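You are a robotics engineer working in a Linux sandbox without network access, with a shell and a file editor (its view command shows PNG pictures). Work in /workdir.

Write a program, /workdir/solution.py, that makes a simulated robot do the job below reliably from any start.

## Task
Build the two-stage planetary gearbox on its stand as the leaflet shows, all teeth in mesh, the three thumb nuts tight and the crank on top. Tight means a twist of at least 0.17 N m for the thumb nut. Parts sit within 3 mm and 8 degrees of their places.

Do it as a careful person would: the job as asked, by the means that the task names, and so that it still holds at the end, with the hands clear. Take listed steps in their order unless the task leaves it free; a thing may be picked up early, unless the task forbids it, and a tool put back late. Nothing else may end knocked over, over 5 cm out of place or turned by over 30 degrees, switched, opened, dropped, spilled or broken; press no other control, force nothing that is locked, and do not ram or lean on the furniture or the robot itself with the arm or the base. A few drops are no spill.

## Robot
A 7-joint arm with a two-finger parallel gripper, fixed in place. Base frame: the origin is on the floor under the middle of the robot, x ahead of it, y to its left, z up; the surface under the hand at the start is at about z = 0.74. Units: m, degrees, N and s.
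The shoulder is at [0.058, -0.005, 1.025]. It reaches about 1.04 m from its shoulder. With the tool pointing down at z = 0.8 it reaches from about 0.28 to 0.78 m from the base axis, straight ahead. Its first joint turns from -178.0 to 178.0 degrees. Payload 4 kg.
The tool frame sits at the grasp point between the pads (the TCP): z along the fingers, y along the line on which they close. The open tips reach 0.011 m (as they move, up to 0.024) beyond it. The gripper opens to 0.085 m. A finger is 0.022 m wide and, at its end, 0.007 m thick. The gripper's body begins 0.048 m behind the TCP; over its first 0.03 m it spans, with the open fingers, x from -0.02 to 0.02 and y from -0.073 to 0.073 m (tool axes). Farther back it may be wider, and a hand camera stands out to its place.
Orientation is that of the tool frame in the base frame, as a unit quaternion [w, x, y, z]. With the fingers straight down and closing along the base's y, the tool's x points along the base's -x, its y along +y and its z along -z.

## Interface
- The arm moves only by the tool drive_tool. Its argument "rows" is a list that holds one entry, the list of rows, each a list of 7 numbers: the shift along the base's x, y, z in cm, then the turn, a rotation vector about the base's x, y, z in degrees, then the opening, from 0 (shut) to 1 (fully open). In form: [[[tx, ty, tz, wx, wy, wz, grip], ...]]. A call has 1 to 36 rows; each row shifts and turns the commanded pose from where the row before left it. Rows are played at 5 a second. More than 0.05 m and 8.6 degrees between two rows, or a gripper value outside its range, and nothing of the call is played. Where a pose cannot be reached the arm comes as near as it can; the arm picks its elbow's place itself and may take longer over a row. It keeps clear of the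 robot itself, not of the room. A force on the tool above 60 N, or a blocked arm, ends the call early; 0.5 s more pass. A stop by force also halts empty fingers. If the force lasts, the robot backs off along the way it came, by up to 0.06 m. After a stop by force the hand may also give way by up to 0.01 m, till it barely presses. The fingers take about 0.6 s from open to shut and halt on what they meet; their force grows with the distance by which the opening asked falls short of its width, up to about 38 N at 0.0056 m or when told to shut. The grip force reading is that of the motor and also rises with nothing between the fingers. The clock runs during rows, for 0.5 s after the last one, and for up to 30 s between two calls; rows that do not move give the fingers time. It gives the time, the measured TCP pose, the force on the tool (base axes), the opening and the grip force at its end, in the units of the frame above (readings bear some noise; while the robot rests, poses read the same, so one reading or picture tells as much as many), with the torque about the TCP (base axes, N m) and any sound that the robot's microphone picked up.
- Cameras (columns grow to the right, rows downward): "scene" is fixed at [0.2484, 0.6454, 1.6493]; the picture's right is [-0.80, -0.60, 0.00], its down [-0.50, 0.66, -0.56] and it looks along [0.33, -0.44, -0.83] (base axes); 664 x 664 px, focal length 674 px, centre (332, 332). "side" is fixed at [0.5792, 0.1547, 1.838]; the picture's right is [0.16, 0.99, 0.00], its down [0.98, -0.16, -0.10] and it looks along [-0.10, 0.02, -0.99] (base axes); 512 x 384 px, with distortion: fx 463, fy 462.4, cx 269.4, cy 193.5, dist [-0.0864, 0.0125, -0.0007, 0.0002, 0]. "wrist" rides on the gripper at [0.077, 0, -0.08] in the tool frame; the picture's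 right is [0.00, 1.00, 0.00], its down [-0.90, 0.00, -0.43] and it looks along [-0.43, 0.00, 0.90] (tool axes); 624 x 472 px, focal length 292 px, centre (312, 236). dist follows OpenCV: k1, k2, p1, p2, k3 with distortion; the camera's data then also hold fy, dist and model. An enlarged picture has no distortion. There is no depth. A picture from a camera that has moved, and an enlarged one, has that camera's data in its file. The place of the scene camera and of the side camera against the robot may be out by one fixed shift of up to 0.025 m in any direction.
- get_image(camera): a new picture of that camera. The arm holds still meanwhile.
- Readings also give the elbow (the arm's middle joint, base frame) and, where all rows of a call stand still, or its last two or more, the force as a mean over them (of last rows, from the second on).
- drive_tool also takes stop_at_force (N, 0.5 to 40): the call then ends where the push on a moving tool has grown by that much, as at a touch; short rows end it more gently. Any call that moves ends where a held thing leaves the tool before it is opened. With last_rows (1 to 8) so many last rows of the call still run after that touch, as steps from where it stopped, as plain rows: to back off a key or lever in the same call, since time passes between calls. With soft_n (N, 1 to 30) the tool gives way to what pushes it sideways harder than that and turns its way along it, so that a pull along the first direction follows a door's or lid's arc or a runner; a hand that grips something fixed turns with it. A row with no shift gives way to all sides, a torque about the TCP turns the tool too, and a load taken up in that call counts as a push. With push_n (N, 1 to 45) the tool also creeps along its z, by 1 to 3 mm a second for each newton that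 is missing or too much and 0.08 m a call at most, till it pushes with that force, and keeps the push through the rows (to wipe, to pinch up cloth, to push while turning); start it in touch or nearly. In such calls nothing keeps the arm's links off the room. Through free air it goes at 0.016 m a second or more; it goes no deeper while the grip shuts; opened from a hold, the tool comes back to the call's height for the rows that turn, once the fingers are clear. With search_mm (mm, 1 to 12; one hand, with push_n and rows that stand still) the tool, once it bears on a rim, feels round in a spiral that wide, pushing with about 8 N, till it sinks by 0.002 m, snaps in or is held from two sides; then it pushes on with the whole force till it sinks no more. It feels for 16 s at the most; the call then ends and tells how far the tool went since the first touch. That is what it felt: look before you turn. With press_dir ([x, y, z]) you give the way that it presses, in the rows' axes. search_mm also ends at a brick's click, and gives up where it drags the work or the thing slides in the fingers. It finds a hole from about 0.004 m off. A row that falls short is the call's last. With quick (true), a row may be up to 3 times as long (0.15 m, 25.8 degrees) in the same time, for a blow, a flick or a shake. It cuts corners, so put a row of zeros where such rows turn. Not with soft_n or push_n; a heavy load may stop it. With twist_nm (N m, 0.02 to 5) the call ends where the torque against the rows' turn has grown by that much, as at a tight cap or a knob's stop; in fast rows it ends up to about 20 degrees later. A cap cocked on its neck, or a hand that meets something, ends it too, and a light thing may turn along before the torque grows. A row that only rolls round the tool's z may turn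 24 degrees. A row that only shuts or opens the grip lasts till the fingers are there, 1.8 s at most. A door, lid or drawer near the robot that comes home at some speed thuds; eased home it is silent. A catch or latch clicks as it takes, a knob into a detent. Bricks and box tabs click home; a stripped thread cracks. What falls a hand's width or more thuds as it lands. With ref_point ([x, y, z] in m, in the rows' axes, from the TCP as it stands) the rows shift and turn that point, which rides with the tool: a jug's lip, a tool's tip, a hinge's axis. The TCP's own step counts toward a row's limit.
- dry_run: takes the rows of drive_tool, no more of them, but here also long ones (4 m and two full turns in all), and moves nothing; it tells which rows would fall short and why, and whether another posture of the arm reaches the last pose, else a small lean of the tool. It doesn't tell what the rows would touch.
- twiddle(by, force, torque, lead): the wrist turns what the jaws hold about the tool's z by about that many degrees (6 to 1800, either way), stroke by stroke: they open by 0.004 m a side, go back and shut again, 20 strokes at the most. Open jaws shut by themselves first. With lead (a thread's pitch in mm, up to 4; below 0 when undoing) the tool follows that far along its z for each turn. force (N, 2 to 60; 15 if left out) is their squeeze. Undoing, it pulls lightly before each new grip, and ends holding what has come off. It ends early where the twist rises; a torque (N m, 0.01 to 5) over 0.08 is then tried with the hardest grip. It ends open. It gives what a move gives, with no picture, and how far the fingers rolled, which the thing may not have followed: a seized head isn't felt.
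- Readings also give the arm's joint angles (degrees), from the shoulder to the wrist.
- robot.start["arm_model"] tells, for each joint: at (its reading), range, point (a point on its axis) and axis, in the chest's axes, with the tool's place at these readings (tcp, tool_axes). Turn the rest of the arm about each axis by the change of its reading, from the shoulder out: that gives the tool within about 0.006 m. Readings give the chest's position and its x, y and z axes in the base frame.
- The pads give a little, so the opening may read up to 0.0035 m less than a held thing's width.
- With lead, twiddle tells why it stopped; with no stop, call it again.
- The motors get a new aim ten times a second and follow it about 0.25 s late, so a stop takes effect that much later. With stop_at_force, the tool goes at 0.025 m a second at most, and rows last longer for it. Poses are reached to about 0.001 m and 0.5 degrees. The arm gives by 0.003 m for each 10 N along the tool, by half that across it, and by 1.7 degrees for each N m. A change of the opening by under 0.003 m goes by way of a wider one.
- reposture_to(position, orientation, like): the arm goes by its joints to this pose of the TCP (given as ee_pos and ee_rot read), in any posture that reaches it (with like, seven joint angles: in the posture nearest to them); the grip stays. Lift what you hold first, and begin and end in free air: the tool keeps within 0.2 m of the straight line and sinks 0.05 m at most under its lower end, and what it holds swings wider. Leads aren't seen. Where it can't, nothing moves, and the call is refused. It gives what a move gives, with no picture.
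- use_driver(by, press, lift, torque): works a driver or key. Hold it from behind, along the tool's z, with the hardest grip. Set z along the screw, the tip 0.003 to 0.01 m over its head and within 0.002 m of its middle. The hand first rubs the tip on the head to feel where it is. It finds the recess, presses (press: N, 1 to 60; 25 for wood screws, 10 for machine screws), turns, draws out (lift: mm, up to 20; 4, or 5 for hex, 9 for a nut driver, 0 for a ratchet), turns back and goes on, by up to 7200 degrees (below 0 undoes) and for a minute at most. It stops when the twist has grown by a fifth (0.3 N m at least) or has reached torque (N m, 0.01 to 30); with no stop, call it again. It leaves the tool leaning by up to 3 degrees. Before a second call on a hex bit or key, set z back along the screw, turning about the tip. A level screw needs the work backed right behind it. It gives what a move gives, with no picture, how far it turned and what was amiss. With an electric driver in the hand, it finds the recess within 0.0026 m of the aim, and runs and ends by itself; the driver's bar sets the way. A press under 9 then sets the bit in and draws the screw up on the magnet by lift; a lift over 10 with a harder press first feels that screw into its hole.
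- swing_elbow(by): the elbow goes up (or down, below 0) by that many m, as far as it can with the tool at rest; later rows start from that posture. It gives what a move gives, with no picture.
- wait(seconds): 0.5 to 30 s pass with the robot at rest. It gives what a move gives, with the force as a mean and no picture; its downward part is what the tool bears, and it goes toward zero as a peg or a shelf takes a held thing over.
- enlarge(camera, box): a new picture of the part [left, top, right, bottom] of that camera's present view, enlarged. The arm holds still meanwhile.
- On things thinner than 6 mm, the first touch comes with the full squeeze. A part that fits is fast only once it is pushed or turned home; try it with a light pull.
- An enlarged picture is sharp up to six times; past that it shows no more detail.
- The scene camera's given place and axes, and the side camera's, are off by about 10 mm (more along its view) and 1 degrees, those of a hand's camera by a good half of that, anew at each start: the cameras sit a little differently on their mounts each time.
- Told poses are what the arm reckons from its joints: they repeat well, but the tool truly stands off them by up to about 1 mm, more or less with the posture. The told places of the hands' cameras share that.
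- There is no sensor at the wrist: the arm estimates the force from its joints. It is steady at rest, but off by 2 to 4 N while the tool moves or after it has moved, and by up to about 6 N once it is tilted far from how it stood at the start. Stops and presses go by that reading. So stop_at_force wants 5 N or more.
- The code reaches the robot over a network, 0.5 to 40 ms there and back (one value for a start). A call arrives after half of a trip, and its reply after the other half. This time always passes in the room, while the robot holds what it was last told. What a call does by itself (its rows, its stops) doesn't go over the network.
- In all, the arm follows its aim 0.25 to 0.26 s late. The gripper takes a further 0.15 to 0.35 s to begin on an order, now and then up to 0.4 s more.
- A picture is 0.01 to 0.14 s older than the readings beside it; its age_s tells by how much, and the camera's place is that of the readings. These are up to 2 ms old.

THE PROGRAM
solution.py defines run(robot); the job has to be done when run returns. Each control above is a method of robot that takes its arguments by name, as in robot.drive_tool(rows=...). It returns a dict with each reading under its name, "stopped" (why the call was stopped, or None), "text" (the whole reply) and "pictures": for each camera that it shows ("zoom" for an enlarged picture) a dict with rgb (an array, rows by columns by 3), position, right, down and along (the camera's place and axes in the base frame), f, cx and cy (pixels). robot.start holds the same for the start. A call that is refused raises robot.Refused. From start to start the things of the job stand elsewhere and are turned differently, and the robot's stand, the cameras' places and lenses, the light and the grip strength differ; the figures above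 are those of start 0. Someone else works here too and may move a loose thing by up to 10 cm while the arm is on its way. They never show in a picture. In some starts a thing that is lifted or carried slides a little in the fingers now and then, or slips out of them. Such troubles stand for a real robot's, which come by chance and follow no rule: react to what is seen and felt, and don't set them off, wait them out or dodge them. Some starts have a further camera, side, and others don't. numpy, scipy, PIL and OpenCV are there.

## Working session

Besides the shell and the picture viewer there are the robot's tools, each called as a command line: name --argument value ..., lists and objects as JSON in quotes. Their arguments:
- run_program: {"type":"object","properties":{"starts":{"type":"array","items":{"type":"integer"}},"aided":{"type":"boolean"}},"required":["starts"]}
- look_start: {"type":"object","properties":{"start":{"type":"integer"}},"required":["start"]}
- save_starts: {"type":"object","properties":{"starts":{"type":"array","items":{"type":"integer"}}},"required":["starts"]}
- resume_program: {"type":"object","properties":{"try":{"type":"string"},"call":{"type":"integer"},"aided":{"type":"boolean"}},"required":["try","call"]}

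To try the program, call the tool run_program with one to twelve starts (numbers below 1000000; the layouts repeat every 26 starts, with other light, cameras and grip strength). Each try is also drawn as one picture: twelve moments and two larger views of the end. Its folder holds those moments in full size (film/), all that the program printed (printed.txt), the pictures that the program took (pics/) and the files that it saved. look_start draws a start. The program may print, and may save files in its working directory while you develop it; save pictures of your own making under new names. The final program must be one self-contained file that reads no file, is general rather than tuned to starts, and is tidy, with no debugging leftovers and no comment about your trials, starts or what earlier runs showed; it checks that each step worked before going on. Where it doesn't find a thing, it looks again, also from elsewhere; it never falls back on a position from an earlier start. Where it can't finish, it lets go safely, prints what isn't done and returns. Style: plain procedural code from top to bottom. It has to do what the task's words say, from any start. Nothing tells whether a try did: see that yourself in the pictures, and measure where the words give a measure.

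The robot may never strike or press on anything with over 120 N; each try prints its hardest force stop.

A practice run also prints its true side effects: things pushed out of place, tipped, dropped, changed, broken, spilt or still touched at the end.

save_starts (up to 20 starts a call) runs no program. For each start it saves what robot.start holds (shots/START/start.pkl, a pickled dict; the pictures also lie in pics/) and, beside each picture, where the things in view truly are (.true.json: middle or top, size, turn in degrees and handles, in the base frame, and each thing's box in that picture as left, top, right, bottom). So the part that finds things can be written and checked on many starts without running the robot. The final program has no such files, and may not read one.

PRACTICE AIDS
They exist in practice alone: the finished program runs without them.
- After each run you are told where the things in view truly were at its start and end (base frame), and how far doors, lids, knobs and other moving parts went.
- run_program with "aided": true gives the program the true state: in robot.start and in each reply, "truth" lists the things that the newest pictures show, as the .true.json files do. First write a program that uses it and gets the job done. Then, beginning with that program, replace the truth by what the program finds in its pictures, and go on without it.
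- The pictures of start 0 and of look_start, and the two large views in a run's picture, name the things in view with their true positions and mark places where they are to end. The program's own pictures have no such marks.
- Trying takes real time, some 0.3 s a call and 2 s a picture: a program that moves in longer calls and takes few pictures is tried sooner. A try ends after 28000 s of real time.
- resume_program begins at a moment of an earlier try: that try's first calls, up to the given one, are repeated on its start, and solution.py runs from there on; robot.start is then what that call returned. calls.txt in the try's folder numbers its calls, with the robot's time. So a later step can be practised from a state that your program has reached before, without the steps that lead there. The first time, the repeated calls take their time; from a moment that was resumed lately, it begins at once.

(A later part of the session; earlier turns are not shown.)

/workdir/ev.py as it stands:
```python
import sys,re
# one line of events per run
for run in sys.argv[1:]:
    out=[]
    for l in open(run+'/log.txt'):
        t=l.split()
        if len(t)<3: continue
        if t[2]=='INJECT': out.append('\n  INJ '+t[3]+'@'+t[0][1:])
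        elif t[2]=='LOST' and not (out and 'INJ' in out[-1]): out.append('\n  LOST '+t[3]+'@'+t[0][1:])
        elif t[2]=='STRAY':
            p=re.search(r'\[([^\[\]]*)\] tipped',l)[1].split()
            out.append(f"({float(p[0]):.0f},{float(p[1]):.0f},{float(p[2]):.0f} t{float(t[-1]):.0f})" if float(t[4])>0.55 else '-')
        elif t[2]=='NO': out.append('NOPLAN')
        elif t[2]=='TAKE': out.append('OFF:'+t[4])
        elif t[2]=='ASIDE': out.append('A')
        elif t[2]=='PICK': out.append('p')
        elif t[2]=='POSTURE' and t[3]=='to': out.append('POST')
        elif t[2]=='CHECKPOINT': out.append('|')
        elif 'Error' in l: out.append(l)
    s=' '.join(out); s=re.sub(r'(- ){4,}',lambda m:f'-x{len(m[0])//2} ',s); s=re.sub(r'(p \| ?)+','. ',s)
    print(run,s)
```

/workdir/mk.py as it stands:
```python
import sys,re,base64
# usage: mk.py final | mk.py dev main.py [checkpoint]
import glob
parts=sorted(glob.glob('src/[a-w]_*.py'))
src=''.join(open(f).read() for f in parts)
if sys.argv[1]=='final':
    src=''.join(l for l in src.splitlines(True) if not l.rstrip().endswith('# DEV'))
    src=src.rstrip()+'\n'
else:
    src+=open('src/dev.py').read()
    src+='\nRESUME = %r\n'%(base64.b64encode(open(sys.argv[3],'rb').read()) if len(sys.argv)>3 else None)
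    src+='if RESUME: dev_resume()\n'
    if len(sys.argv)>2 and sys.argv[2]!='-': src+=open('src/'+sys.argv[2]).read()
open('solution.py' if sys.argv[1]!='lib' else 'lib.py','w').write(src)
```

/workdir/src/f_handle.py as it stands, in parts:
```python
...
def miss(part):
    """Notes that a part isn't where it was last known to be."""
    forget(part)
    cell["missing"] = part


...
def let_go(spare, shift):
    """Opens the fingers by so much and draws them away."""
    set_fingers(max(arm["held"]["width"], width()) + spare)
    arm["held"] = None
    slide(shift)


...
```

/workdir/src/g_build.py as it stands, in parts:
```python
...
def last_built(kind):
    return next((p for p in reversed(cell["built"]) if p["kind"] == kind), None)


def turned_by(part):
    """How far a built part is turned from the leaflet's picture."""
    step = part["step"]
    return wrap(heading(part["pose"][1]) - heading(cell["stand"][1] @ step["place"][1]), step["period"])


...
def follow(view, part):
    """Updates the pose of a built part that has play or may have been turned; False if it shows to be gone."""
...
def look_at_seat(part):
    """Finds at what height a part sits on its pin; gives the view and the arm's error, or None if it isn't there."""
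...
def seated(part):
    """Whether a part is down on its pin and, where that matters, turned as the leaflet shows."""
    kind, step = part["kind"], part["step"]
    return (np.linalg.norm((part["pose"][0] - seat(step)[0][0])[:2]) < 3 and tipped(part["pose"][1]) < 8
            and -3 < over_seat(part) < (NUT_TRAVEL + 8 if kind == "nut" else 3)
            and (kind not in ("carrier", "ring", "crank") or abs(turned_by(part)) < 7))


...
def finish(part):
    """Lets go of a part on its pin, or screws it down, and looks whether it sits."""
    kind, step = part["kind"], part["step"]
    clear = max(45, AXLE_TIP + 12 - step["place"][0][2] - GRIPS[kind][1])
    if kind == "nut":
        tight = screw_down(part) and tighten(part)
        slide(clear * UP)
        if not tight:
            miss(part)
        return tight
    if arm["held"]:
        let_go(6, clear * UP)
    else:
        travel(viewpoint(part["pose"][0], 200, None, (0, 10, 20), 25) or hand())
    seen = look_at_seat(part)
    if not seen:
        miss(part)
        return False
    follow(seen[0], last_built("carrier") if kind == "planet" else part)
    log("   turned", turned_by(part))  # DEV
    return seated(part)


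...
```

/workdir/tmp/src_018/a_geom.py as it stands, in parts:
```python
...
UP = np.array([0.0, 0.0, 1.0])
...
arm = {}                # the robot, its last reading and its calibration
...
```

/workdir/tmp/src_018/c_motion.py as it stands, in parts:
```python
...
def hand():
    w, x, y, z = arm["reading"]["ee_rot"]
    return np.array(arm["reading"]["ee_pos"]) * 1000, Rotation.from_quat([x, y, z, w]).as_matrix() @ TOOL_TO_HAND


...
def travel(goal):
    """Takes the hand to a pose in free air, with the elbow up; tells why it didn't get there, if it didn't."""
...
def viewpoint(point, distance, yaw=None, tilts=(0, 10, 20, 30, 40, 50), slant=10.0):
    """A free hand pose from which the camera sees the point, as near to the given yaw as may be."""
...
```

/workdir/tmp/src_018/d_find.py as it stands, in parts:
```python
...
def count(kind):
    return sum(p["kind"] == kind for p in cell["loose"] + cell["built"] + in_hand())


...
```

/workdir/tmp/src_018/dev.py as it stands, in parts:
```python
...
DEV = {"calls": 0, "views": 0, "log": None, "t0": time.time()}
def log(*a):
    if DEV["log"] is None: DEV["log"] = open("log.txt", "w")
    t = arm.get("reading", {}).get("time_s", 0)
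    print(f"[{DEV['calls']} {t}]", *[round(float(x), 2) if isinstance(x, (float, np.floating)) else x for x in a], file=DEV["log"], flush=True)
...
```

```bash
cd /workdir; python3 ev.py runs/019_* | cut -c1-900; grep -vE "option|travel|stand off|fit base|fit spot|  free|sightings|moved|at grip|gripped|ELBOW|swing|GONE|in hand" runs/019_start109/log.txt | cut -c1-170 | head -90
```

```text
runs/019_start109 p A (3,-2,44 t160) p A p (-0,-1,31 t4) (-0,-1,31 t4) (-0,-0,31 t4) (-1,-1,31 t4) (-0,-1,31 t4) (-1,-0,31 t4) (-0,-1,31 t4) (-1,-1,31 t4) (-0,-1,31 t4) (-1,-1,31 t4) (-1,-1,31 t4) (-0,-1,31 t4) (-1,-1,31 t4) (-0,-1,31 t4) (-1,-1,31 t4) (-0,-1,31 t4) (-1,-1,31 t4) (-0,-1,31 t4) (-0,-1,31 t4) (-1,-1,31 t4) (-0,-1,31 t4) (-0,-0,31 t4) (-0,-1,31 t4) (-0,-0,31 t4) (-0,-1,31 t4) (-1,-0,31 t4) (-1,-1,31 t4) (-0,-1,31 t4) (-1,-1,31 t4) (-0,-1,31 t4) (-0,-1,31 t4) (-1,-1,31 t4) (-1,-1,31 t4) (-1,-1,31 t4) (-0,-1,31 t4) (-0,-1,31 t4) (-1,-1,31 t4) (-1,-1,31 t4) (-0,-1,31 t4) (-1,-1,31 t4) (-0,-1,31 t4) (-1,-1,31 t4) (-0,-0,31 t4) (-0,-0,31 t4) (-0,-1,31 t4) (-1,-1,31 t4) (-0,-1,31 t4) (-1,-1,31 t4) (-1,-1,31 t4) (-0,-1,31 t4) (-1,-1,31 t4) (-0,-0,31 t4) (-0,-0,31 t4) (-0,-1,31 t4) (-0,-1,31 t4) (-0,-1,31 t4) (-0,-1,31 t4) (-1,-1,31 t4) (-1,-1,31 t4) (-1,-1,31 t4) (-0,-1,31 t4) (-0
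[428 886.0] PICK planet [  45.75 -165.12  -22.9 ] tipped 0 hand [0. 0.] width 15 room 39.94 cost 2.69
[430 887.8]   fit close planet 0.88 [ 293.51 -571.58  739.91] yaw 12.76 lean [-0.  0.]
[434 895.0] PLACE planet room 2.82 roll -6.33 heading -14.9
[439 902.4]   fit held planet 0.91 [  0.96   0.07 -36.45] yaw -0.03 lean [-0.15 -0.23]
[439 902.4]   fit follow carrier 0.27 [ 376.61 -423.31  792.44] yaw 16.61 lean [-0.19  0.13]
[439 902.4]   fit follow carrier 0.36 [ 377.74 -423.07  792.46] yaw 24.51 lean [-0.18  0.05]
[439 902.4] UNSEAT carrier
[442 907.2] ASIDE [-150.     0.   -22.9] hand [0. 0.]
[444 912.1]   fit held planet 0.86 [  0.53  -0.75 -36.45] yaw 0.0 lean [-0.19 -0.02]
[458 945.8] STRAY carrier 0.66 [ 2.81 -1.67 44.29] tipped 160.33
[458 945.8] PICK ring [ 0.39  0.16 37.8 ] tipped 0 hand [-0. -0.] width 14.6 room 5.81 cost 7.8
[460 966.1]   fit close ring 0.86 [ 378.31 -422.21  800.75] yaw -44.99 lean [-0.24 -0.18]
[466 976.6] ASIDE [ -15.  -225.   -22.9] hand [ 0. -0.]
[468 979.4]   fit held ring 0.8 [  0.28  50.47 -25.21] yaw -0.08 lean [0.45 0.3 ]
[472 986.4] PICK carrier [ 2.81 -1.67 44.29] tipped 160 hand [-3. 26.] width 14 room 7.6 cost 115.34
[474 991.4]   fit close carrier 0.26 [ 373.61 -420.02  807.09] yaw -53.27 lean [-111.84 -114.88]
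[484 1026.6] STRAY carrier 0.74 [-0.42 -0.63 30.86] tipped 4.14
[486 1046.3]   fit built carrier 0.55 [ 377.77 -422.16  793.83] yaw 19.12 lean [-0.25  0.43]
[486 1046.3] SEATED carrier 0.55 [-0.36  0.13  1.43] lean 0.5
[496 1078.7] STRAY carrier 0.77 [-0.5  -0.52 31.22] tipped 4.33
[498 1098.5]   fit built carrier 0.56 [ 377.45 -422.41  794.74] yaw 18.86 lean [-0.34  0.39]
[498 1098.5] SEATED carrier 0.56 [-0.41 -0.27  2.34] lean 0.52
[508 1131.3] STRAY carrier 0.78 [-0.41 -0.49 31.26] tipped 4.28
[510 1152.0]   fit built carrier 0.55 [ 377.43 -422.4   794.7 ] yaw 18.91 lean [-0.27  0.43]
[510 1152.0] SEATED carrier 0.55 [-0.43 -0.27  2.3 ] lean 0.51
[521 1189.2] STRAY carrier 0.77 [-0.56 -0.57 30.98] tipped 4.35
[523 1209.0]   fit built carrier 0.56 [ 377.48 -422.37  794.68] yaw 18.89 lean [-0.25  0.43]
[523 1209.0] SEATED carrier 0.56 [-0.42 -0.22  2.28] lean 0.49
[533 1242.3] STRAY carrier 0.77 [-0.36 -0.63 30.97] tipped 4.34
[535 1262.7]   fit built carrier 0.54 [ 377.74 -422.18  793.93] yaw 19.19 lean [-0.23  0.44]
[535 1262.7] SEATED carrier 0.54 [-0.37  0.1   1.53] lean 0.49
[545 1292.1] STRAY carrier 0.77 [-0.52 -0.5  31.31] tipped 4.19
[547 1312.1]   fit built carrier 0.56 [ 377.41 -422.42  794.77] yaw 18.9 lean [-0.29  0.43]
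[547 1312.1] SEATED carrier 0.56 [-0.43 -0.31  2.37] lean 0.52
[557 1345.3] STRAY carrier 0.75 [-0.4  -0.58 30.97] tipped 4.3
[559 1366.0]   fit built carrier 0.53 [ 377.83 -422.13  793.72] yaw 19.15 lean [-0.23  0.4 ]
[559 1366.0] SEATED carrier 0.53 [-0.34  0.2   1.31] lean 0.47
[569 1395.7] STRAY carrier 0.66 [-0.57 -0.59 31.01] tipped 4.37
[571 1417.1]   fit built carrier 0.55 [ 377.5  -422.4   794.55] yaw 18.89 lean [-0.28  0.45]
[571 1417.1] SEATED carrier 0.55 [-0.38 -0.23  2.14] lean 0.53
[581 1446.3] STRAY carrier 0.76 [-0.47 -0.63 31.08] tipped 4.26
[583 1463.9]   fit built carrier 0.56 [ 377.6  -422.29  794.26] yaw 19.02 lean [-0.26  0.48]
[583 1463.9] SEATED carrier 0.56 [-0.39 -0.08  1.85] lean 0.55
[593 1493.2] STRAY carrier 0.76 [-0.55 -0.61 30.8 ] tipped 4.31
[595 1512.9]   fit built carrier 0.55 [ 377.46 -422.38  794.64] yaw 18.9 lean [-0.31  0.41]
[595 1512.9] SEATED carrier 0.55 [-0.42 -0.24  2.23] lean 0.52
[606 1546.6] STRAY carrier 0.76 [-0.53 -0.7  30.96] tipped 4.43
[608 1565.7]   fit built carrier 0.53 [ 377.79 -422.19  793.83] yaw 19.12 lean [-0.25  0.44]
[608 1565.7] SEATED carrier 0.53 [-0.33  0.13  1.43] lean 0.5
[618 1597.7] STRAY carrier 0.74 [-0.45 -0.69 31.36] tipped 4.24
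[620 1616.1]   fit built carrier 0.55 [ 377.72 -422.18  794.01] yaw 19.15 lean [-0.25  0.41]
[620 1616.1] SEATED carrier 0.55 [-0.39  0.08  1.6 ] lean 0.48
[630 1646.0] STRAY carrier 0.75 [-0.53 -0.75 30.94] tipped 4.16
[632 1665.5]   fit built carrier 0.57 [ 377.36 -422.44  794.89] yaw 18.87 lean [-0.28  0.39]
[632 1665.5] SEATED carrier 0.57 [-0.46 -0.36  2.48] lean 0.48
[642 1698.2] STRAY carrier 0.74 [-0.49 -0.66 31.33] tipped 4.22
[644 1717.3]   fit built carrier 0.52 [ 377.82 -422.13  793.74] yaw 19.16 lean [-0.23  0.39]
[644 1717.3] SEATED carrier 0.52 [-0.35  0.19  1.34] lean 0.45
[654 1749.4] STRAY carrier 0.75 [-0.51 -0.57 30.89] tipped 4.28
[656 1767.7]   fit built carrier 0.56 [ 377.54 -422.34  794.52] yaw 18.83 lean [-0.31  0.42]
[656 1767.7] SEATED carrier 0.56 [-0.4  -0.16  2.11] lean 0.52
[666 1797.3] STRAY carrier 0.74 [-0.39 -0.58 31.12] tipped 4.16
[668 1815.9]   fit built carrier 0.54 [ 377.77 -422.2   793.94] yaw 18.96 lean [-0.28  0.45]
[668 1815.9] SEATED carrier 0.54 [-0.33  0.1   1.54] lean 0.53
[678 1848.7] STRAY carrier 0.77 [-0.51 -0.57 30.93] tipped 4.22
[680 1867.6]   fit built carrier 0.55 [ 377.48 -422.33  794.61] yaw 18.84 lean [-0.31  0.39]
[680 1867.6] SEATED carrier 0.55 [-0.44 -0.19  2.21] lean 0.5
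[691 1900.9] STRAY carrier 0.76 [-0.5  -0.52 31.02] tipped 4.14
[693 1920.0]   fit built carrier 0.56 [ 377.49 -422.38  794.71] yaw 18.91 lean [-0.29  0.43]
[693 1920.0] SEATED carrier 0.56 [-0.41 -0.22  2.3 ] lean 0.52
[703 1952.0] STRAY carrier 0.77 [-0.39 -0.75 31.22] tipped 4.27
[705 1970.9]   fit built carrier 0.56 [ 377.66 -422.25  794.15] yaw 18.97 lean [-0.3   0.43]
[705 1970.9] SEATED carrier 0.56 [-0.37 -0.01  1.75] lean 0.52
[715 2003.3] STRAY carrier 0.76 [-0.52 -0.72 30.86] tipped 4.3
[717 2022.3]   fit built carrier 0.54 [ 377.78 -422.17  793.79] yaw 19.09 lean [-0.28  0.4 ]
[717 2022.3] SEATED carrier 0.54 [-0.35  0.13  1.39] lean 0.49
[727 2054.2] STRAY carrier 0.73 [-0.47 -0.58 31.38] tipped 4.18
[729 2073.6]   fit built carrier 0.58 [ 377.41 -422.42  794.73] yaw 18.95 lean [-0.23  0.45]
[729 2073.6] SEATED carrier 0.58 [-0.43 -0.3   2.32] lean 0.51
[739 2105.1] STRAY carrier 0.76 [-0.47 -0.47 31.11] tipped 3.88
[741 2123.5]   fit built carrier 0.55 [ 377.37 -422.43  794.81] yaw 18.98 lean [-0.27  0.47]
[741 2123.5] SEATED carrier 0.55 [-0.45 -0.34  2.4 ] lean 0.54
[751 2152.5] STRAY carrier 0.76 [-0.5  -0.51 31.32] tipped 4.33
[753 2171.2]   fit built carrier 0.58 [ 377.43 -422.39  794.7 ] yaw 18.97 lean [-0.24  0.45]
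[753 2171.2] SEATED carrier 0.58 [-0.44 -0.27  2.3 ] lean 0.51
[763 2200.5] STRAY carrier 0.77 [-0.43 -0.5  31.06] tipped 4.26
[765 2219.5]   fit built carrier 0.54 [ 377.75 -422.18  793.93] yaw 19.0 lean [-0.29  0.38]
[765 2219.5] SEATED carrier 0.54 [-0.37  0.1   1.53] lean 0.48
[775 2249.6] STRAY carrier 0.74 [-0.39 -0.53 31.2 ] tipped 4.36
[777 2269.1]   fit built carrier 0.54 [ 377.73 -422.17  793.96] yaw 19.14 lean [-0.23  0.46]
```

```bash
cd /workdir && python3 - <<'EOF'
def sub(path, old, new):
    s=open(path).read(); assert s.count(old)==1, (path, s.count(old), old[:50]); open(path,'w').write(s.replace(old,new))
g='src/g_build.py'
sub(g,'''    kind, step = part["kind"], part["step"]
    clear =''','''    kind, step, held = part["kind"], part["step"], arm["held"]
    clear =''')
sub(g,'''    if arm["held"]:
        let_go(6, clear * UP)
    else:
        travel(viewpoint(part["pose"][0], 200, None, (0, 10, 20), 25) or hand())
    seen = look_at_seat(part)
    if not seen:
        miss(part)
        return False
    follow(seen[0], last_built("carrier") if kind == "planet" else part)
    log("   turned", turned_by(part))  # DEV
    return seated(part)
''','''    if held:
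        let_go(6, clear * UP)
    else:
        travel(viewpoint(part["pose"][0], 200, None, (0, 10, 20), 25) or hand())
    seen = look_at_seat(part)
    if seen:
        follow(seen[0], last_built("carrier") if kind == "planet" else part)
        log("   turned", turned_by(part))  # DEV
    elif held:
        miss(part)
    return bool(seen) and seated(part)
''')
EOF
sed -n '/^def finish/,$p' src/g_build.py; python3 mk.py dev - && python3 -c "import solution"
```

```text
def finish(part):
    """Lets go of a part on its pin, or screws it down, and looks whether it sits."""
    kind, step, held = part["kind"], part["step"], arm["held"]
    clear = max(45, AXLE_TIP + 12 - step["place"][0][2] - GRIPS[kind][1])
    if kind == "nut":
        tight = screw_down(part) and tighten(part)
        slide(clear * UP)
        if not tight:
            miss(part)
        return tight
    if held:
        let_go(6, clear * UP)
    else:
        travel(viewpoint(part["pose"][0], 200, None, (0, 10, 20), 25) or hand())
    seen = look_at_seat(part)
    if seen:
        follow(seen[0], last_built("carrier") if kind == "planet" else part)
        log("   turned", turned_by(part))  # DEV
    elif held:
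        miss(part)
    return bool(seen) and seated(part)


def find_again(step):
    """Searches for the missing part; tells whether it turned up."""
    kind, near, cell["missing"] = cell["missing"]["kind"], cell["missing"]["pose"][0], None
    due = kind == step["kind"] and on_plate(near)
    found = search(kind, near, [shifted(turned(*seat(step)), h * UP) for h in (0, 9)] if due else [])
    if not found and on_plate(near) and count(kind) < NEEDED[kind]:
        # It may lie deep in the gearbox, where a faint match tells what to take off for a better look.
        examine(kind, cell["stand"][0] + 15 * UP, [], 0.28)
    return found


def install(steps):
    """Does whatever comes next until one part more than now sits in its place; tells whether it does."""
    wanted, vain_searches = len(cell["built"]) + 1, 0
    for _ in range(70):
        step, part = steps[len(cell["built"])], None
        if holding():
            if arm["held"]["kind"] == step["kind"] and not strays() and sits_well() and thread_on(step):
                part = dict(in_hand()[0], step=step)
                cell["loose"].append(part)
            elif holding():
                set_aside()
        elif cell["missing"]:
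            if vain_searches > 2:
                return False
            vain_searches += not find_again(step)
            for found in strays():
                if found["kind"] == step["kind"] and seated(dict(found, step=step)):
                    part, found["step"] = found, step
        else:
            take(step["kind"])
        if part and finish(part):
            forget(part)
            part["pose"][0][2] -= over_seat(part)
            cell["built"].append(part)
            if len(cell["built"]) == wanted:
                return True
    return False
```

run_program --starts '[130,131,132,133,134,135,136,137,138,139,140,142]'

```text
start 130: the program ran to its end; ended at 1514 s after 573 calls; force stops 3, the hardest at 66 N; side effects: none; picture: runs/020_start130/film.png
truly, at the start (base frame, m): planet gear middle [0.752, 0.423, 0.75], turned 27.0 degrees; planet gear middle [0.648, 0.568, 0.75], turned -42.0 degrees; planet gear middle [0.715, 0.522, 0.75], turned -15.0 degrees; planet carrier middle [0.41, 0.347, 0.752], turned -123.0 degrees; sun gear middle [0.583, 0.486, 0.755], turned 174.0 degrees; ring gear middle [0.602, 0.372, 0.745], turned -99.0 degrees; planet gear middle [0.677, -0.183, 0.75], turned 79.0 degrees; planet gear middle [0.521, -0.264, 0.75], turned 128.0 degrees; planet gear middle [0.712, -0.111, 0.75], turned 61.0 degrees; planet carrier middle [0.449, -0.048, 0.752], turned 11.0 degrees; sun gear middle [0.38, -0.152, 0.755], turned 46.0 degrees; ring gear middle [0.588, -0.044, 0.745], turned -87.0 degrees; spacer middle [0.485, 0.291, 0.75], turned 9.0 degrees; spacer middle [0.492, 0.377, 0.75], turned 100.0 degrees; spacer middle [0.594, 0.057, 0.75], turned 35.0 degrees; crank middle [0.446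, 0.513, 0.757], turned -155.0 degrees
truly, at the end (base frame, m): planet gear middle [0.58, 0.144, 0.811], turned -46.0 degrees; planet gear middle [0.535, 0.17, 0.811], turned -75.0 degrees; planet gear middle [0.58, 0.195, 0.811], turned -15.0 degrees; planet carrier middle [0.569, 0.176, 0.805], turned 150.0 degrees; sun gear middle [0.565, 0.17, 0.816], turned 150.0 degrees; ring gear middle [0.575, 0.17, 0.806], turned -90.0 degrees; planet gear middle [0.58, 0.196, 0.781], turned 163.0 degrees; planet gear middle [0.535, 0.17, 0.781], turned 165.0 degrees; planet gear middle [0.581, 0.144, 0.781], turned 74.0 degrees; planet carrier middle [0.569, 0.163, 0.775], turned 31.0 degrees; sun gear middle [0.565, 0.17, 0.786], turned 91.0 degrees; ring gear middle [0.576, 0.17, 0.776], turned -90.0 degrees; spacer middle [0.531, 0.229, 0.791], turned 14.0 degrees; spacer middle [0.633, 0.17, 0.791], turned 55.0 degrees; spacer middle [0.531, 0.111, 0.791], turned 109.0 degrees; crank middle [0.565, 0.167, 0.839], turned -89.0 degrees
The gearbox is built.

start 131: the program ran to its end; ended at 1469 s after 514 calls; force stops 0; side effects: none; picture: runs/020_start131/film.png
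truly, at the start (base frame, m): planet gear middle [0.32, 0.751, 0.75], turned -22.0 degrees; planet gear middle [0.003, 0.558, 0.75], turned -158.0 degrees; planet gear middle [0.242, 0.729, 0.75], turned 78.0 degrees; planet carrier middle [0.16, 0.404, 0.752], turned -24.0 degrees; sun gear middle [0.095, 0.485, 0.755], turned 60.0 degrees; ring gear middle [0.28, 0.519, 0.745], turned -123.0 degrees; planet gear middle [0.744, 0.237, 0.75], turned 15.0 degrees; planet gear middle [0.653, 0.036, 0.75], turned 62.0 degrees; planet gear middle [0.657, 0.125, 0.75], turned -48.0 degrees; planet carrier middle [0.417, 0.135, 0.752], turned -118.0 degrees; sun gear middle [0.595, 0.013, 0.755], turned -152.0 degrees; ring gear middle [0.555, 0.255, 0.745], turned -145.0 degrees; spacer middle [0.25, 0.35, 0.75], turned -4.0 degrees; spacer middle [0.514, 0.144, 0.75], turned -41.0 degrees; spacer middle [0.458, 0.05, 0.75], turned 53.0 degrees; crank middle [0.12, 0.589, 0.757], turned -172.0 degrees
truly, at the end (base frame, m): planet gear middle [0.4, 0.357, 0.811], turned -61.0 degrees; planet gear middle [0.399, 0.357, 0.781], turned 151.0 degrees; planet gear middle [0.45, 0.371, 0.811], turned 1.0 degrees; planet carrier middle [0.416, 0.373, 0.805], turned -45.0 degrees; sun gear middle [0.421, 0.379, 0.816], turned 15.0 degrees; ring gear middle [0.423, 0.369, 0.806], turned -165.0 degrees; planet gear middle [0.413, 0.407, 0.811], turned 92.0 degrees; planet gear middle [0.449, 0.371, 0.781], turned 30.0 degrees; planet gear middle [0.413, 0.407, 0.781], turned 61.0 degrees; planet carrier middle [0.418, 0.386, 0.775], turned -166.0 degrees; sun gear middle [0.421, 0.378, 0.786], turned -105.0 degrees; ring gear middle [0.424, 0.369, 0.776], turned -165.0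 degrees; spacer middle [0.438, 0.313, 0.791], turned -76.0 degrees; spacer middle [0.355, 0.396, 0.791], turned -68.0 degrees; spacer middle [0.469, 0.426, 0.791], turned 92.0 degrees; crank middle [0.423, 0.377, 0.839], turned -45.0 degrees
The gearbox is built.

start 132: the program ran to its end; ended at 2181 s after 961 calls; force stops 0; side effects: gear spacer on the floor; gear spacer on the floor; picture: runs/020_start132/film.png
truly, at the start (base frame, m): planet gear middle [0.628, 0.592, 0.75], turned -113.0 degrees; planet gear middle [0.481, 0.456, 0.75], turned -8.0 degrees; planet gear middle [0.724, 0.444, 0.75], turned -164.0 degrees; planet carrier middle [0.455, 0.372, 0.752], turned -143.0 degrees; sun gear middle [0.49, 0.195, 0.755], turned 15.0 degrees; ring gear middle [0.595, 0.367, 0.745], turned 86.0 degrees; planet gear middle [0.752, -0.134, 0.75], turned -125.0 degrees; planet gear middle [0.759, -0.212, 0.75], turned -80.0 degrees; planet gear middle [0.57, -0.303, 0.75], turned -71.0 degrees; planet carrier middle [0.473, -0.084, 0.752], turned 72.0 degrees; sun gear middle [0.529, -0.182, 0.755], turned 31.0 degrees; ring gear middle [0.632, -0.062, 0.745], turned -94.0 degrees; spacer middle [0.476, 0.012, 0.75], turned 1.0 degrees; spacer middle [0.42, 0.256, 0.75], turned 19.0 degrees; spacer middle [0.535, -0.071, 0.75], turned -169.0 degrees; crank middle [0.567, 0.499, 0.757], turned -29.0 degrees
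truly, at the end (base frame, m): planet gear middle [0.628, 0.592, 0.75], turned -113.0 degrees; planet gear middle [0.586, 0.17, 0.781], turned -45.0 degrees; planet gear middle [0.724, 0.444, 0.75], turned -164.0 degrees; planet carrier middle [0.455, 0.372, 0.752], turned -143.0 degrees; sun gear middle [0.615, 0.171, 0.786], turned 29.0 degrees; ring gear middle [0.595, 0.367, 0.745], turned 86.0 degrees; planet gear middle [0.631, 0.144, 0.781], turned -105.0 degrees; planet gear middle [0.759, -0.212, 0.75], turned -80.0 degrees; planet gear middle [0.63, 0.196, 0.781], turned 16.0 degrees; planet carrier middle [0.619, 0.163, 0.775], turned 30.0 degrees; sun gear middle [0.537, -0.141, 0.755], turned 38.0 degrees; ring gear middle [0.626, 0.17, 0.776], turned -90.0 degrees; spacer middle [0.124, 0.186, 0.007], turned 21.0 degrees; spacer middle [0.366, 0.316, 0.007], turned 35.0 degrees; spacer middle [0.682, 0.17, 0.791], turned -141.0 degrees; crank middle [0.567, 0.499, 0.757], turned -29.0 degrees
Not done: spacer, spacer, carrier, ring, planet, planet, planet, sun, nut, nut, nut, crank

start 133: the program ran to its end; ended at 1656 s after 556 calls; force stops 0; side effects: none; picture: runs/020_start133/film.png
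truly, at the start (base frame, m): planet gear middle [0.738, 0.292, 0.75], turned -9.0 degrees; planet gear middle [0.606, 0.293, 0.75], turned 168.0 degrees; planet gear middle [0.675, 0.303, 0.75], turned -32.0 degrees; planet carrier middle [0.432, 0.116, 0.752], turned -107.0 degrees; sun gear middle [0.513, 0.361, 0.755], turned 93.0 degrees; ring gear middle [0.565, 0.15, 0.745], turned 88.0 degrees; planet gear middle [0.475, -0.371, 0.75], turned 26.0 degrees; planet gear middle [0.477, -0.449, 0.75], turned 138.0 degrees; planet gear middle [0.585, -0.398, 0.75], turned 121.0 degrees; planet carrier middle [0.402, -0.232, 0.752], turned -100.0 degrees; sun gear middle [0.677, -0.331, 0.755], turned 116.0 degrees; ring gear middle [0.545, -0.213, 0.745], turned -84.0 degrees; spacer middle [0.493, 0.26, 0.75], turned -67.0 degrees; spacer middle [0.662, 0.237, 0.75], turned -110.0 degrees; spacer middle [0.4, -0.003, 0.75], turned -153.0 degrees; crank middle [0.434, 0.313, 0.757], turned -53.0 degrees
truly, at the end (base frame, m): planet gear middle [0.58, -0.055, 0.811], turned -103.0 degrees; planet gear middle [0.535, -0.029, 0.811], turned 136.0 degrees; planet gear middle [0.58, -0.003, 0.811], turned -14.0 degrees; planet carrier middle [0.557, -0.029, 0.805], turned -91.0 degrees; sun gear middle [0.565, -0.029, 0.816], turned 30.0 degrees; ring gear middle [0.56, -0.021, 0.776], turned 30.0 degrees; planet gear middle [0.58, -0.003, 0.781], turned 165.0 degrees; planet gear middle [0.581, -0.056, 0.781], turned 136.0 degrees; planet gear middle [0.535, -0.03, 0.781], turned 136.0 degrees; planet carrier middle [0.558, -0.03, 0.775], turned -90.0 degrees; sun gear middle [0.565, -0.029, 0.786], turned 150.0 degrees; ring gear middle [0.576, -0.029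, 0.806], turned -90.0 degrees; spacer middle [0.531, 0.029, 0.791], turned -155.0 degrees; spacer middle [0.531, -0.088, 0.791], turned -83.0 degrees; spacer middle [0.633, -0.03, 0.791], turned -155.0 degrees; crank middle [0.565, -0.032, 0.839], turned -91.0 degrees
The gearbox is built.

start 134: the program ran to its end; ended at 1308 s after 474 calls; force stops 0; side effects: none; picture: runs/020_start134/film.png
truly, at the start (base frame, m): planet gear middle [0.403, 0.202, 0.75], turned 28.0 degrees; planet gear middle [0.759, 0.289, 0.75], turned 64.0 degrees; planet gear middle [0.56, 0.412, 0.75], turned 74.0 degrees; planet carrier middle [0.383, 0.294, 0.752], turned -155.0 degrees; sun gear middle [0.703, 0.418, 0.755], turned -61.0 degrees; ring gear middle [0.573, 0.29, 0.745], turned -87.0 degrees; planet gear middle [0.572, -0.277, 0.75], turned 99.0 degrees; planet gear middle [0.467, -0.35, 0.75], turned 24.0 degrees; planet gear middle [0.689, -0.289, 0.75], turned -30.0 degrees; planet carrier middle [0.413, -0.154, 0.752], turned -165.0 degrees; sun gear middle [0.487, -0.264, 0.755], turned -176.0 degrees; ring gear middle [0.567, -0.092, 0.745], turned 69.0 degrees; spacer middle [0.467, 0.328, 0.75], turned 51.0 degrees; spacer middle [0.436, -0.08, 0.75], turned 125.0 degrees; spacer middle [0.516, 0.183, 0.75], turned 118.0 degrees; crank middle [0.411, 0.456, 0.757], turned -132.0 degrees
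truly, at the end (base frame, m): planet gear middle [0.58, 0.096, 0.811], turned 45.0 degrees; planet gear middle [0.58, 0.045, 0.811], turned 15.0 degrees; planet gear middle [0.535, 0.07, 0.811], turned 44.0 degrees; planet carrier middle [0.569, 0.076, 0.775], turned 149.0 degrees; sun gear middle [0.565, 0.07, 0.816], turned -90.0 degrees; ring gear middle [0.575, 0.071, 0.806], turned -90.0 degrees; planet gear middle [0.581, 0.096, 0.781], turned 166.0 degrees; planet gear middle [0.58, 0.044, 0.781], turned 17.0 degrees; planet gear middle [0.536, 0.07, 0.781], turned -43.0 degrees; planet carrier middle [0.569, 0.077, 0.805], turned 150.0 degrees; sun gear middle [0.565, 0.07, 0.786], turned -90.0 degrees; ring gear middle [0.56, 0.061, 0.776], turned 150.0 degrees; spacer middle [0.531, 0.011, 0.791], turned 112.0 degrees; spacer middle [0.633, 0.07, 0.791], turned 144.0 degrees; spacer middle [0.531, 0.129, 0.791], turned -68.0 degrees; crank middle [0.565, 0.067, 0.839], turned -90.0 degrees
The gearbox is built.

start 135: the program ran to its end; ended at 1262 s after 450 calls; force stops 0; side effects: none; picture: runs/020_start135/film.png
truly, at the start (base frame, m): planet gear middle [0.568, -0.044, 0.75], turned -23.0 degrees; planet gear middle [0.679, -0.273, 0.75], turned 102.0 degrees; planet gear middle [0.683, -0.169, 0.75], turned -26.0 degrees; planet carrier middle [0.307, -0.29, 0.752], turned 50.0 degrees; sun gear middle [0.782, -0.269, 0.755], turned -119.0 degrees; ring gear middle [0.528, -0.279, 0.745], turned -134.0 degrees; planet gear middle [0.087, -0.633, 0.75], turned 133.0 degrees; planet gear middle [0.012, -0.69, 0.75], turned -128.0 degrees; planet gear middle [0.14, -0.67, 0.75], turned 30.0 degrees; planet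 carrier middle [0.116, -0.49, 0.752], turned 74.0 degrees; sun gear middle [0.203, -0.806, 0.755], turned -126.0 degrees; ring gear middle [0.219, -0.593, 0.745], turned -135.0 degrees; spacer middle [0.465, -0.077, 0.75], turned -83.0 degrees; spacer middle [0.629, -0.23, 0.75], turned -31.0 degrees; spacer middle [0.528, -0.005, 0.75], turned 24.0 degrees; crank middle [0.529, -0.122, 0.757], turned -33.0 degrees
truly, at the end (base frame, m): planet gear middle [0.357, -0.4, 0.811], turned -61.0 degrees; planet gear middle [0.371, -0.45, 0.811], turned 29.0 degrees; planet gear middle [0.407, -0.413, 0.811], turned -63.0 degrees; planet carrier middle [0.376, -0.428, 0.805], turned -15.0 degrees; sun gear middle [0.378, -0.421, 0.786], turned -135.0 degrees; ring gear middle [0.386, -0.429, 0.776], turned -135.0 degrees; planet gear middle [0.37, -0.451, 0.781], turned 120.0 degrees; planet gear middle [0.407, -0.414, 0.781], turned -30.0 degrees; planet gear middle [0.357, -0.4, 0.781], turned 60.0 degrees; planet carrier middle [0.385, -0.419, 0.775], turned 105.0 degrees; sun gear middle [0.378, -0.421, 0.816], turned -75.0 degrees; ring gear middle [0.386, -0.428, 0.806], turned -135.0 degrees; spacer middle [0.426, -0.469, 0.791], turned -122.0 degrees; spacer middle [0.313, -0.439, 0.791], turned 11.0 degrees; spacer middle [0.396, -0.355, 0.791], turned -20.0 degrees; crank middle [0.376, -0.423, 0.839], turned -135.0 degrees
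The gearbox is built.

start 136: the program ran to its end; ended at 1376 s after 450 calls; force stops 0; side effects: none; picture: runs/020_start136/film.png
truly, at the start (base frame, m): planet gear middle [0.926, -0.04, 0.75], turned -123.0 degrees; planet gear middle [0.836, 0.052, 0.75], turned 38.0 degrees; planet gear middle [0.602, 0.113, 0.75], turned -129.0 degrees; planet carrier middle [0.547, 0.015, 0.752], turned 150.0 degrees; sun gear middle [0.742, 0.096, 0.755], turned 131.0 degrees; ring gear middle [0.711, -0.041, 0.745], turned -124.0 degrees; planet gear middle [0.224, -0.469, 0.75], turned -106.0 degrees; planet gear middle [0.173, -0.389, 0.75], turned 163.0 degrees; planet gear middle [0.333, -0.586, 0.75], turned -172.0 degrees; planet carrier middle [0.246, -0.286, 0.752], turned -114.0 degrees; sun gear middle [0.415, -0.119, 0.755], turned -129.0 degrees; ring gear middle [0.398, -0.354, 0.745], turned 168.0 degrees; spacer middle [0.676, 0.203, 0.75], turned 29.0 degrees; spacer middle [0.63, 0.039, 0.75], turned -96.0 degrees; spacer middle [0.63, -0.15, 0.75], turned 52.0 degrees; crank middle [0.714, 0.154, 0.757], turned 62.0 degrees
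truly, at the end (base frame, m): planet gear middle [0.512, -0.238, 0.811], turned 148.0 degrees; planet gear middle [0.499, -0.188, 0.811], turned 0.0 degrees; planet gear middle [0.512, -0.238, 0.781], turned 123.0 degrees; planet carrier middle [0.518, -0.217, 0.805], turned -15.0 degrees; sun gear middle [0.52, -0.209, 0.816], turned 105.0 degrees; ring gear middle [0.528, -0.216, 0.806], turned -135.0 degrees; planet gear middle [0.549, -0.202, 0.781], turned -29.0 degrees; planet gear middle [0.499, -0.188, 0.781], turned -179.0 degrees; planet gear middle [0.549, -0.202, 0.811], turned -90.0 degrees; planet carrier middle [0.518, -0.216, 0.775], turned -16.0 degrees; sun gear middle [0.52, -0.209, 0.786], turned -135.0 degrees; ring gear middle [0.528, -0.216, 0.776], turned -135.0 degrees; spacer middle [0.537, -0.143, 0.791], turned 84.0 degrees; spacer middle [0.568, -0.257, 0.791], turned -143.0 degrees; spacer middle [0.454, -0.227, 0.791], turned 40.0 degrees; crank middle [0.518, -0.211, 0.839], turned -134.0 degrees
The gearbox is built.

start 137: the program ran to its end; ended at 1456 s after 543 calls; force stops 0; side effects: none; picture: runs/020_start137/film.png
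truly, at the start (base frame, m): planet gear middle [0.55, 0.579, 0.75], turned -81.0 degrees; planet gear middle [0.691, 0.587, 0.75], turned 78.0 degrees; planet gear middle [0.792, 0.576, 0.75], turned 134.0 degrees; planet carrier middle [0.511, 0.409, 0.752], turned 2.0 degrees; sun gear middle [0.423, 0.607, 0.755], turned -100.0 degrees; ring gear middle [0.64, 0.452, 0.745], turned 11.0 degrees; planet gear middle [0.461, 0.011, 0.75], turned -108.0 degrees; planet gear middle [0.65, -0.04, 0.75], turned -5.0 degrees; planet gear middle [0.749, 0.023, 0.75], turned 152.0 degrees; planet carrier middle [0.662, -0.125, 0.752], turned 18.0 degrees; sun gear middle [0.498, -0.076, 0.755], turned -69.0 degrees; ring gear middle [0.604, 0.084, 0.745], turned -101.0 degrees; spacer middle [0.432, 0.429, 0.75], turned -153.0 degrees; spacer middle [0.423, 0.486, 0.75], turned 55.0 degrees; spacer middle [0.454, 0.154, 0.75], turned 12.0 degrees; crank middle [0.492, 0.501, 0.757], turned 116.0 degrees
truly, at the end (base frame, m): planet gear middle [0.63, 0.296, 0.811], turned -75.0 degrees; planet gear middle [0.585, 0.27, 0.811], turned 45.0 degrees; planet gear middle [0.63, 0.244, 0.811], turned 45.0 degrees; planet carrier middle [0.619, 0.264, 0.775], turned 29.0 degrees; sun gear middle [0.615, 0.27, 0.816], turned 149.0 degrees; ring gear middle [0.61, 0.279, 0.806], turned 30.0 degrees; planet gear middle [0.63, 0.244, 0.781], turned -133.0 degrees; planet gear middle [0.63, 0.296, 0.781], turned 46.0 degrees; planet gear middle [0.586, 0.271, 0.781], turned 75.0 degrees; planet carrier middle [0.619, 0.264, 0.805], turned 30.0 degrees; sun gear middle [0.615, 0.27, 0.786], turned -31.0 degrees; ring gear middle [0.626, 0.271, 0.776], turned -90.0 degrees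; spacer middle [0.581, 0.212, 0.791], turned -144.0 degrees; spacer middle [0.683, 0.27, 0.791], turned 12.0 degrees; spacer middle [0.581, 0.329, 0.791], turned 47.0 degrees; crank middle [0.615, 0.267, 0.839], turned -91.0 degrees
The gearbox is built.

start 138: the program ran to its end; ended at 1214 s after 434 calls; force stops 0; side effects: none; picture: runs/020_start138/film.png
truly, at the start (base frame, m): planet gear middle [0.361, 0.551, 0.75], turned -11.0 degrees; planet gear middle [0.6, 0.512, 0.75], turned -18.0 degrees; planet gear middle [0.662, 0.462, 0.75], turned -40.0 degrees; planet carrier middle [0.408, 0.328, 0.752], turned -82.0 degrees; sun gear middle [0.563, 0.58, 0.755], turned 178.0 degrees; ring gear middle [0.53, 0.38, 0.745], turned -88.0 degrees; planet gear middle [0.65, -0.162, 0.75], turned 145.0 degrees; planet gear middle [0.394, -0.248, 0.75], turned 32.0 degrees; planet gear middle [0.537, -0.143, 0.75], turned 76.0 degrees; planet carrier middle [0.382, -0.064, 0.752], turned -86.0 degrees; sun gear middle [0.52, -0.216, 0.755], turned 27.0 degrees; ring gear middle [0.526, -0.014, 0.745], turned -88.0 degrees; spacer middle [0.34, 0.209, 0.75], turned -18.0 degrees; spacer middle [0.317, 0.144, 0.75], turned 0.0 degrees; spacer middle [0.419, 0.417, 0.75], turned -61.0 degrees; crank middle [0.475, 0.538, 0.757], turned 84.0 degrees
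truly, at the end (base frame, m): planet gear middle [0.485, 0.17, 0.781], turned -104.0 degrees; planet gear middle [0.53, 0.145, 0.811], turned -108.0 degrees; planet gear middle [0.486, 0.171, 0.811], turned -107.0 degrees; planet carrier middle [0.508, 0.17, 0.805], turned -90.0 degrees; sun gear middle [0.515, 0.17, 0.816], turned 150.0 degrees; ring gear middle [0.51, 0.161, 0.806], turned 150.0 degrees; planet gear middle [0.53, 0.144, 0.781], turned 136.0 degrees; planet gear middle [0.53, 0.196, 0.811], turned -167.0 degrees; planet gear middle [0.53, 0.196, 0.781], turned 165.0 degrees; planet carrier middle [0.519, 0.164, 0.775], turned 30.0 degrees; sun gear middle [0.515, 0.17, 0.786], turned 90.0 degrees; ring gear middle [0.526, 0.17, 0.776], turned -90.0 degrees; spacer middle [0.481, 0.229, 0.791], turned -105.0 degrees; spacer middle [0.582, 0.171, 0.791], turned -15.0 degrees; spacer middle [0.481, 0.112, 0.791], turned -28.0 degrees; crank middle [0.515, 0.167, 0.839], turned -90.0 degrees
The gearbox is built.

start 139: the program ran to its end; ended at 1367 s after 490 calls; force stops 0; side effects: none; picture: runs/020_start139/film.png
truly, at the start (base frame, m): planet gear middle [0.754, 0.436, 0.75], turned -79.0 degrees; planet gear middle [0.455, 0.321, 0.75], turned 153.0 degrees; planet gear middle [0.69, 0.384, 0.75], turned 122.0 degrees; planet carrier middle [0.518, 0.205, 0.752], turned 88.0 degrees; sun gear middle [0.447, 0.249, 0.755], turned 59.0 degrees; ring gear middle [0.638, 0.235, 0.745], turned -93.0 degrees; planet gear middle [0.591, -0.347, 0.75], turned -86.0 degrees; planet gear middle [0.468, -0.328, 0.75], turned 17.0 degrees; planet gear middle [0.68, -0.378, 0.75], turned 10.0 degrees; planet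 carrier middle [0.502, -0.152, 0.752], turned -13.0 degrees; sun gear middle [0.512, -0.241, 0.755], turned -12.0 degrees; ring gear middle [0.638, -0.194, 0.745], turned -87.0 degrees; spacer middle [0.463, -0.017, 0.75], turned 162.0 degrees; spacer middle [0.601, -0.095, 0.75], turned 70.0 degrees; spacer middle [0.511, -0.083, 0.75], turned 171.0 degrees; crank middle [0.511, 0.414, 0.757], turned 9.0 degrees
truly, at the end (base frame, m): planet gear middle [0.63, -0.006, 0.811], turned -102.0 degrees; planet gear middle [0.63, -0.006, 0.781], turned 42.0 degrees; planet gear middle [0.63, 0.046, 0.811], turned 136.0 degrees; planet carrier middle [0.619, 0.013, 0.805], turned 30.0 degrees; sun gear middle [0.615, 0.02, 0.816], turned 30.0 degrees; ring gear middle [0.625, 0.02, 0.806], turned -90.0 degrees; planet gear middle [0.585, 0.02, 0.781], turned -75.0 degrees; planet gear middle [0.63, 0.046, 0.781], turned 105.0 degrees; planet gear middle [0.585, 0.02, 0.811], turned 46.0 degrees; planet carrier middle [0.619, 0.014, 0.775], turned 30.0 degrees; sun gear middle [0.615, 0.02, 0.786], turned 30.0 degrees; ring gear middle [0.625, 0.02, 0.776], turned -90.0 degrees; spacer middle [0.683, 0.02, 0.791], turned 164.0 degrees; spacer middle [0.581, -0.038, 0.791], turned 23.0 degrees; spacer middle [0.581, 0.079, 0.791], turned -173.0 degrees; crank middle [0.615, 0.017, 0.839], turned -89.0 degrees
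The gearbox is built.

start 140: the program ran to its end; ended at 1245 s after 464 calls; force stops 0; side effects: none; picture: runs/020_start140/film.png
truly, at the start (base frame, m): planet gear middle [0.466, 0.533, 0.75], turned -14.0 degrees; planet gear middle [0.49, 0.447, 0.75], turned -97.0 degrees; planet gear middle [0.361, 0.494, 0.75], turned 78.0 degrees; planet carrier middle [0.277, 0.182, 0.752], turned -112.0 degrees; sun gear middle [0.27, 0.319, 0.755], turned 163.0 degrees; ring gear middle [0.447, 0.319, 0.745], turned -45.0 degrees; planet gear middle [0.873, 0.049, 0.75], turned 172.0 degrees; planet gear middle [0.572, -0.092, 0.75], turned 39.0 degrees; planet gear middle [0.617, -0.056, 0.75], turned -121.0 degrees; planet carrier middle [0.821, -0.149, 0.752], turned -108.0 degrees; sun gear middle [0.84, -0.047, 0.755], turned -153.0 degrees; ring gear middle [0.744, 0.024, 0.745], turned -45.0 degrees; spacer middle [0.568, -0.013, 0.75], turned 81.0 degrees; spacer middle [0.363, 0.412, 0.75], turned 18.0 degrees; spacer middle [0.62, 0.062, 0.75], turned -144.0 degrees; crank middle [0.261, 0.451, 0.757], turned 70.0 degrees
truly, at the end (base frame, m): planet gear middle [0.541, 0.145, 0.811], turned -59.0 degrees; planet gear middle [0.555, 0.195, 0.811], turned -119.0 degrees; planet gear middle [0.592, 0.159, 0.781], turned 3.0 degrees; planet carrier middle [0.561, 0.174, 0.775], turned -165.0 degrees; sun gear middle [0.562, 0.166, 0.786], turned 134.0 degrees; ring gear middle [0.57, 0.174, 0.806], turned -45.0 degrees; planet gear middle [0.591, 0.159, 0.811], turned -177.0 degrees; planet gear middle [0.541, 0.145, 0.781], turned 152.0 degrees; planet gear middle [0.555, 0.195, 0.781], turned -149.0 degrees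; planet carrier middle [0.557, 0.161, 0.805], turned -46.0 degrees; sun gear middle [0.563, 0.166, 0.816], turned -105.0 degrees; ring gear middle [0.57, 0.174, 0.776], turned -45.0 degrees; spacer middle [0.61, 0.214, 0.791], turned 153.0 degrees; spacer middle [0.496, 0.184, 0.791], turned -75.0 degrees; spacer middle [0.58, 0.101, 0.791], turned -161.0 degrees; crank middle [0.565, 0.164, 0.839], turned -45.0 degrees
The gearbox is built.

start 142: the program ran to its end; ended at 1293 s after 468 calls; force stops 0; side effects: none; picture: runs/020_start142/film.png
truly, at the start (base frame, m): planet gear middle [0.293, 0.76, 0.75], turned -140.0 degrees; planet gear middle [0.122, 0.566, 0.75], turned -126.0 degrees; planet gear middle [0.332, 0.679, 0.75], turned 170.0 degrees; planet carrier middle [0.166, 0.443, 0.752], turned 48.0 degrees; sun gear middle [0.268, 0.287, 0.755], turned -45.0 degrees; ring gear middle [0.285, 0.504, 0.745], turned -135.0 degrees; planet gear middle [0.459, 0.177, 0.75], turned 22.0 degrees; planet gear middle [0.577, 0.061, 0.75], turned 33.0 degrees; planet gear middle [0.703, 0.223, 0.75], turned -129.0 degrees; planet carrier middle [0.389, 0.223, 0.752], turned 28.0 degrees; sun gear middle [0.704, 0.092, 0.755], turned 176.0 degrees; ring gear middle [0.576, 0.259, 0.745], turned -35.0 degrees; spacer middle [0.327, 0.286, 0.75], turned -16.0 degrees; spacer middle [0.312, 0.247, 0.75], turned 24.0 degrees; spacer middle [0.045, 0.513, 0.75], turned -81.0 degrees; crank middle [0.162, 0.651, 0.757], turned 58.0 degrees
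truly, at the end (base frame, m): planet gear middle [0.399, 0.357, 0.811], turned -149.0 degrees; planet gear middle [0.449, 0.371, 0.781], turned 149.0 degrees; planet gear middle [0.449, 0.371, 0.811], turned 92.0 degrees; planet carrier middle [0.428, 0.376, 0.805], turned 75.0 degrees; sun gear middle [0.42, 0.378, 0.786], turned -45.0 degrees; ring gear middle [0.423, 0.368, 0.776], turned -165.0 degrees; planet gear middle [0.413, 0.407, 0.781], turned 119.0 degrees; planet gear middle [0.399, 0.357, 0.781], turned 59.0 degrees; planet gear middle [0.413, 0.407, 0.811], turned -59.0 degrees; planet carrier middle [0.415, 0.373, 0.775], turned -45.0 degrees; sun gear middle [0.421, 0.378, 0.816], turned -165.0 degrees; ring gear middle [0.428, 0.386, 0.806], turned -45.0 degrees; spacer middle [0.355, 0.396, 0.791], turned -80.0 degrees; spacer middle [0.438, 0.313, 0.791], turned -48.0 degrees; spacer middle [0.469, 0.426, 0.791], turned -68.0 degrees; crank middle [0.423, 0.376, 0.839], turned -45.0 degrees
The gearbox is built.
```

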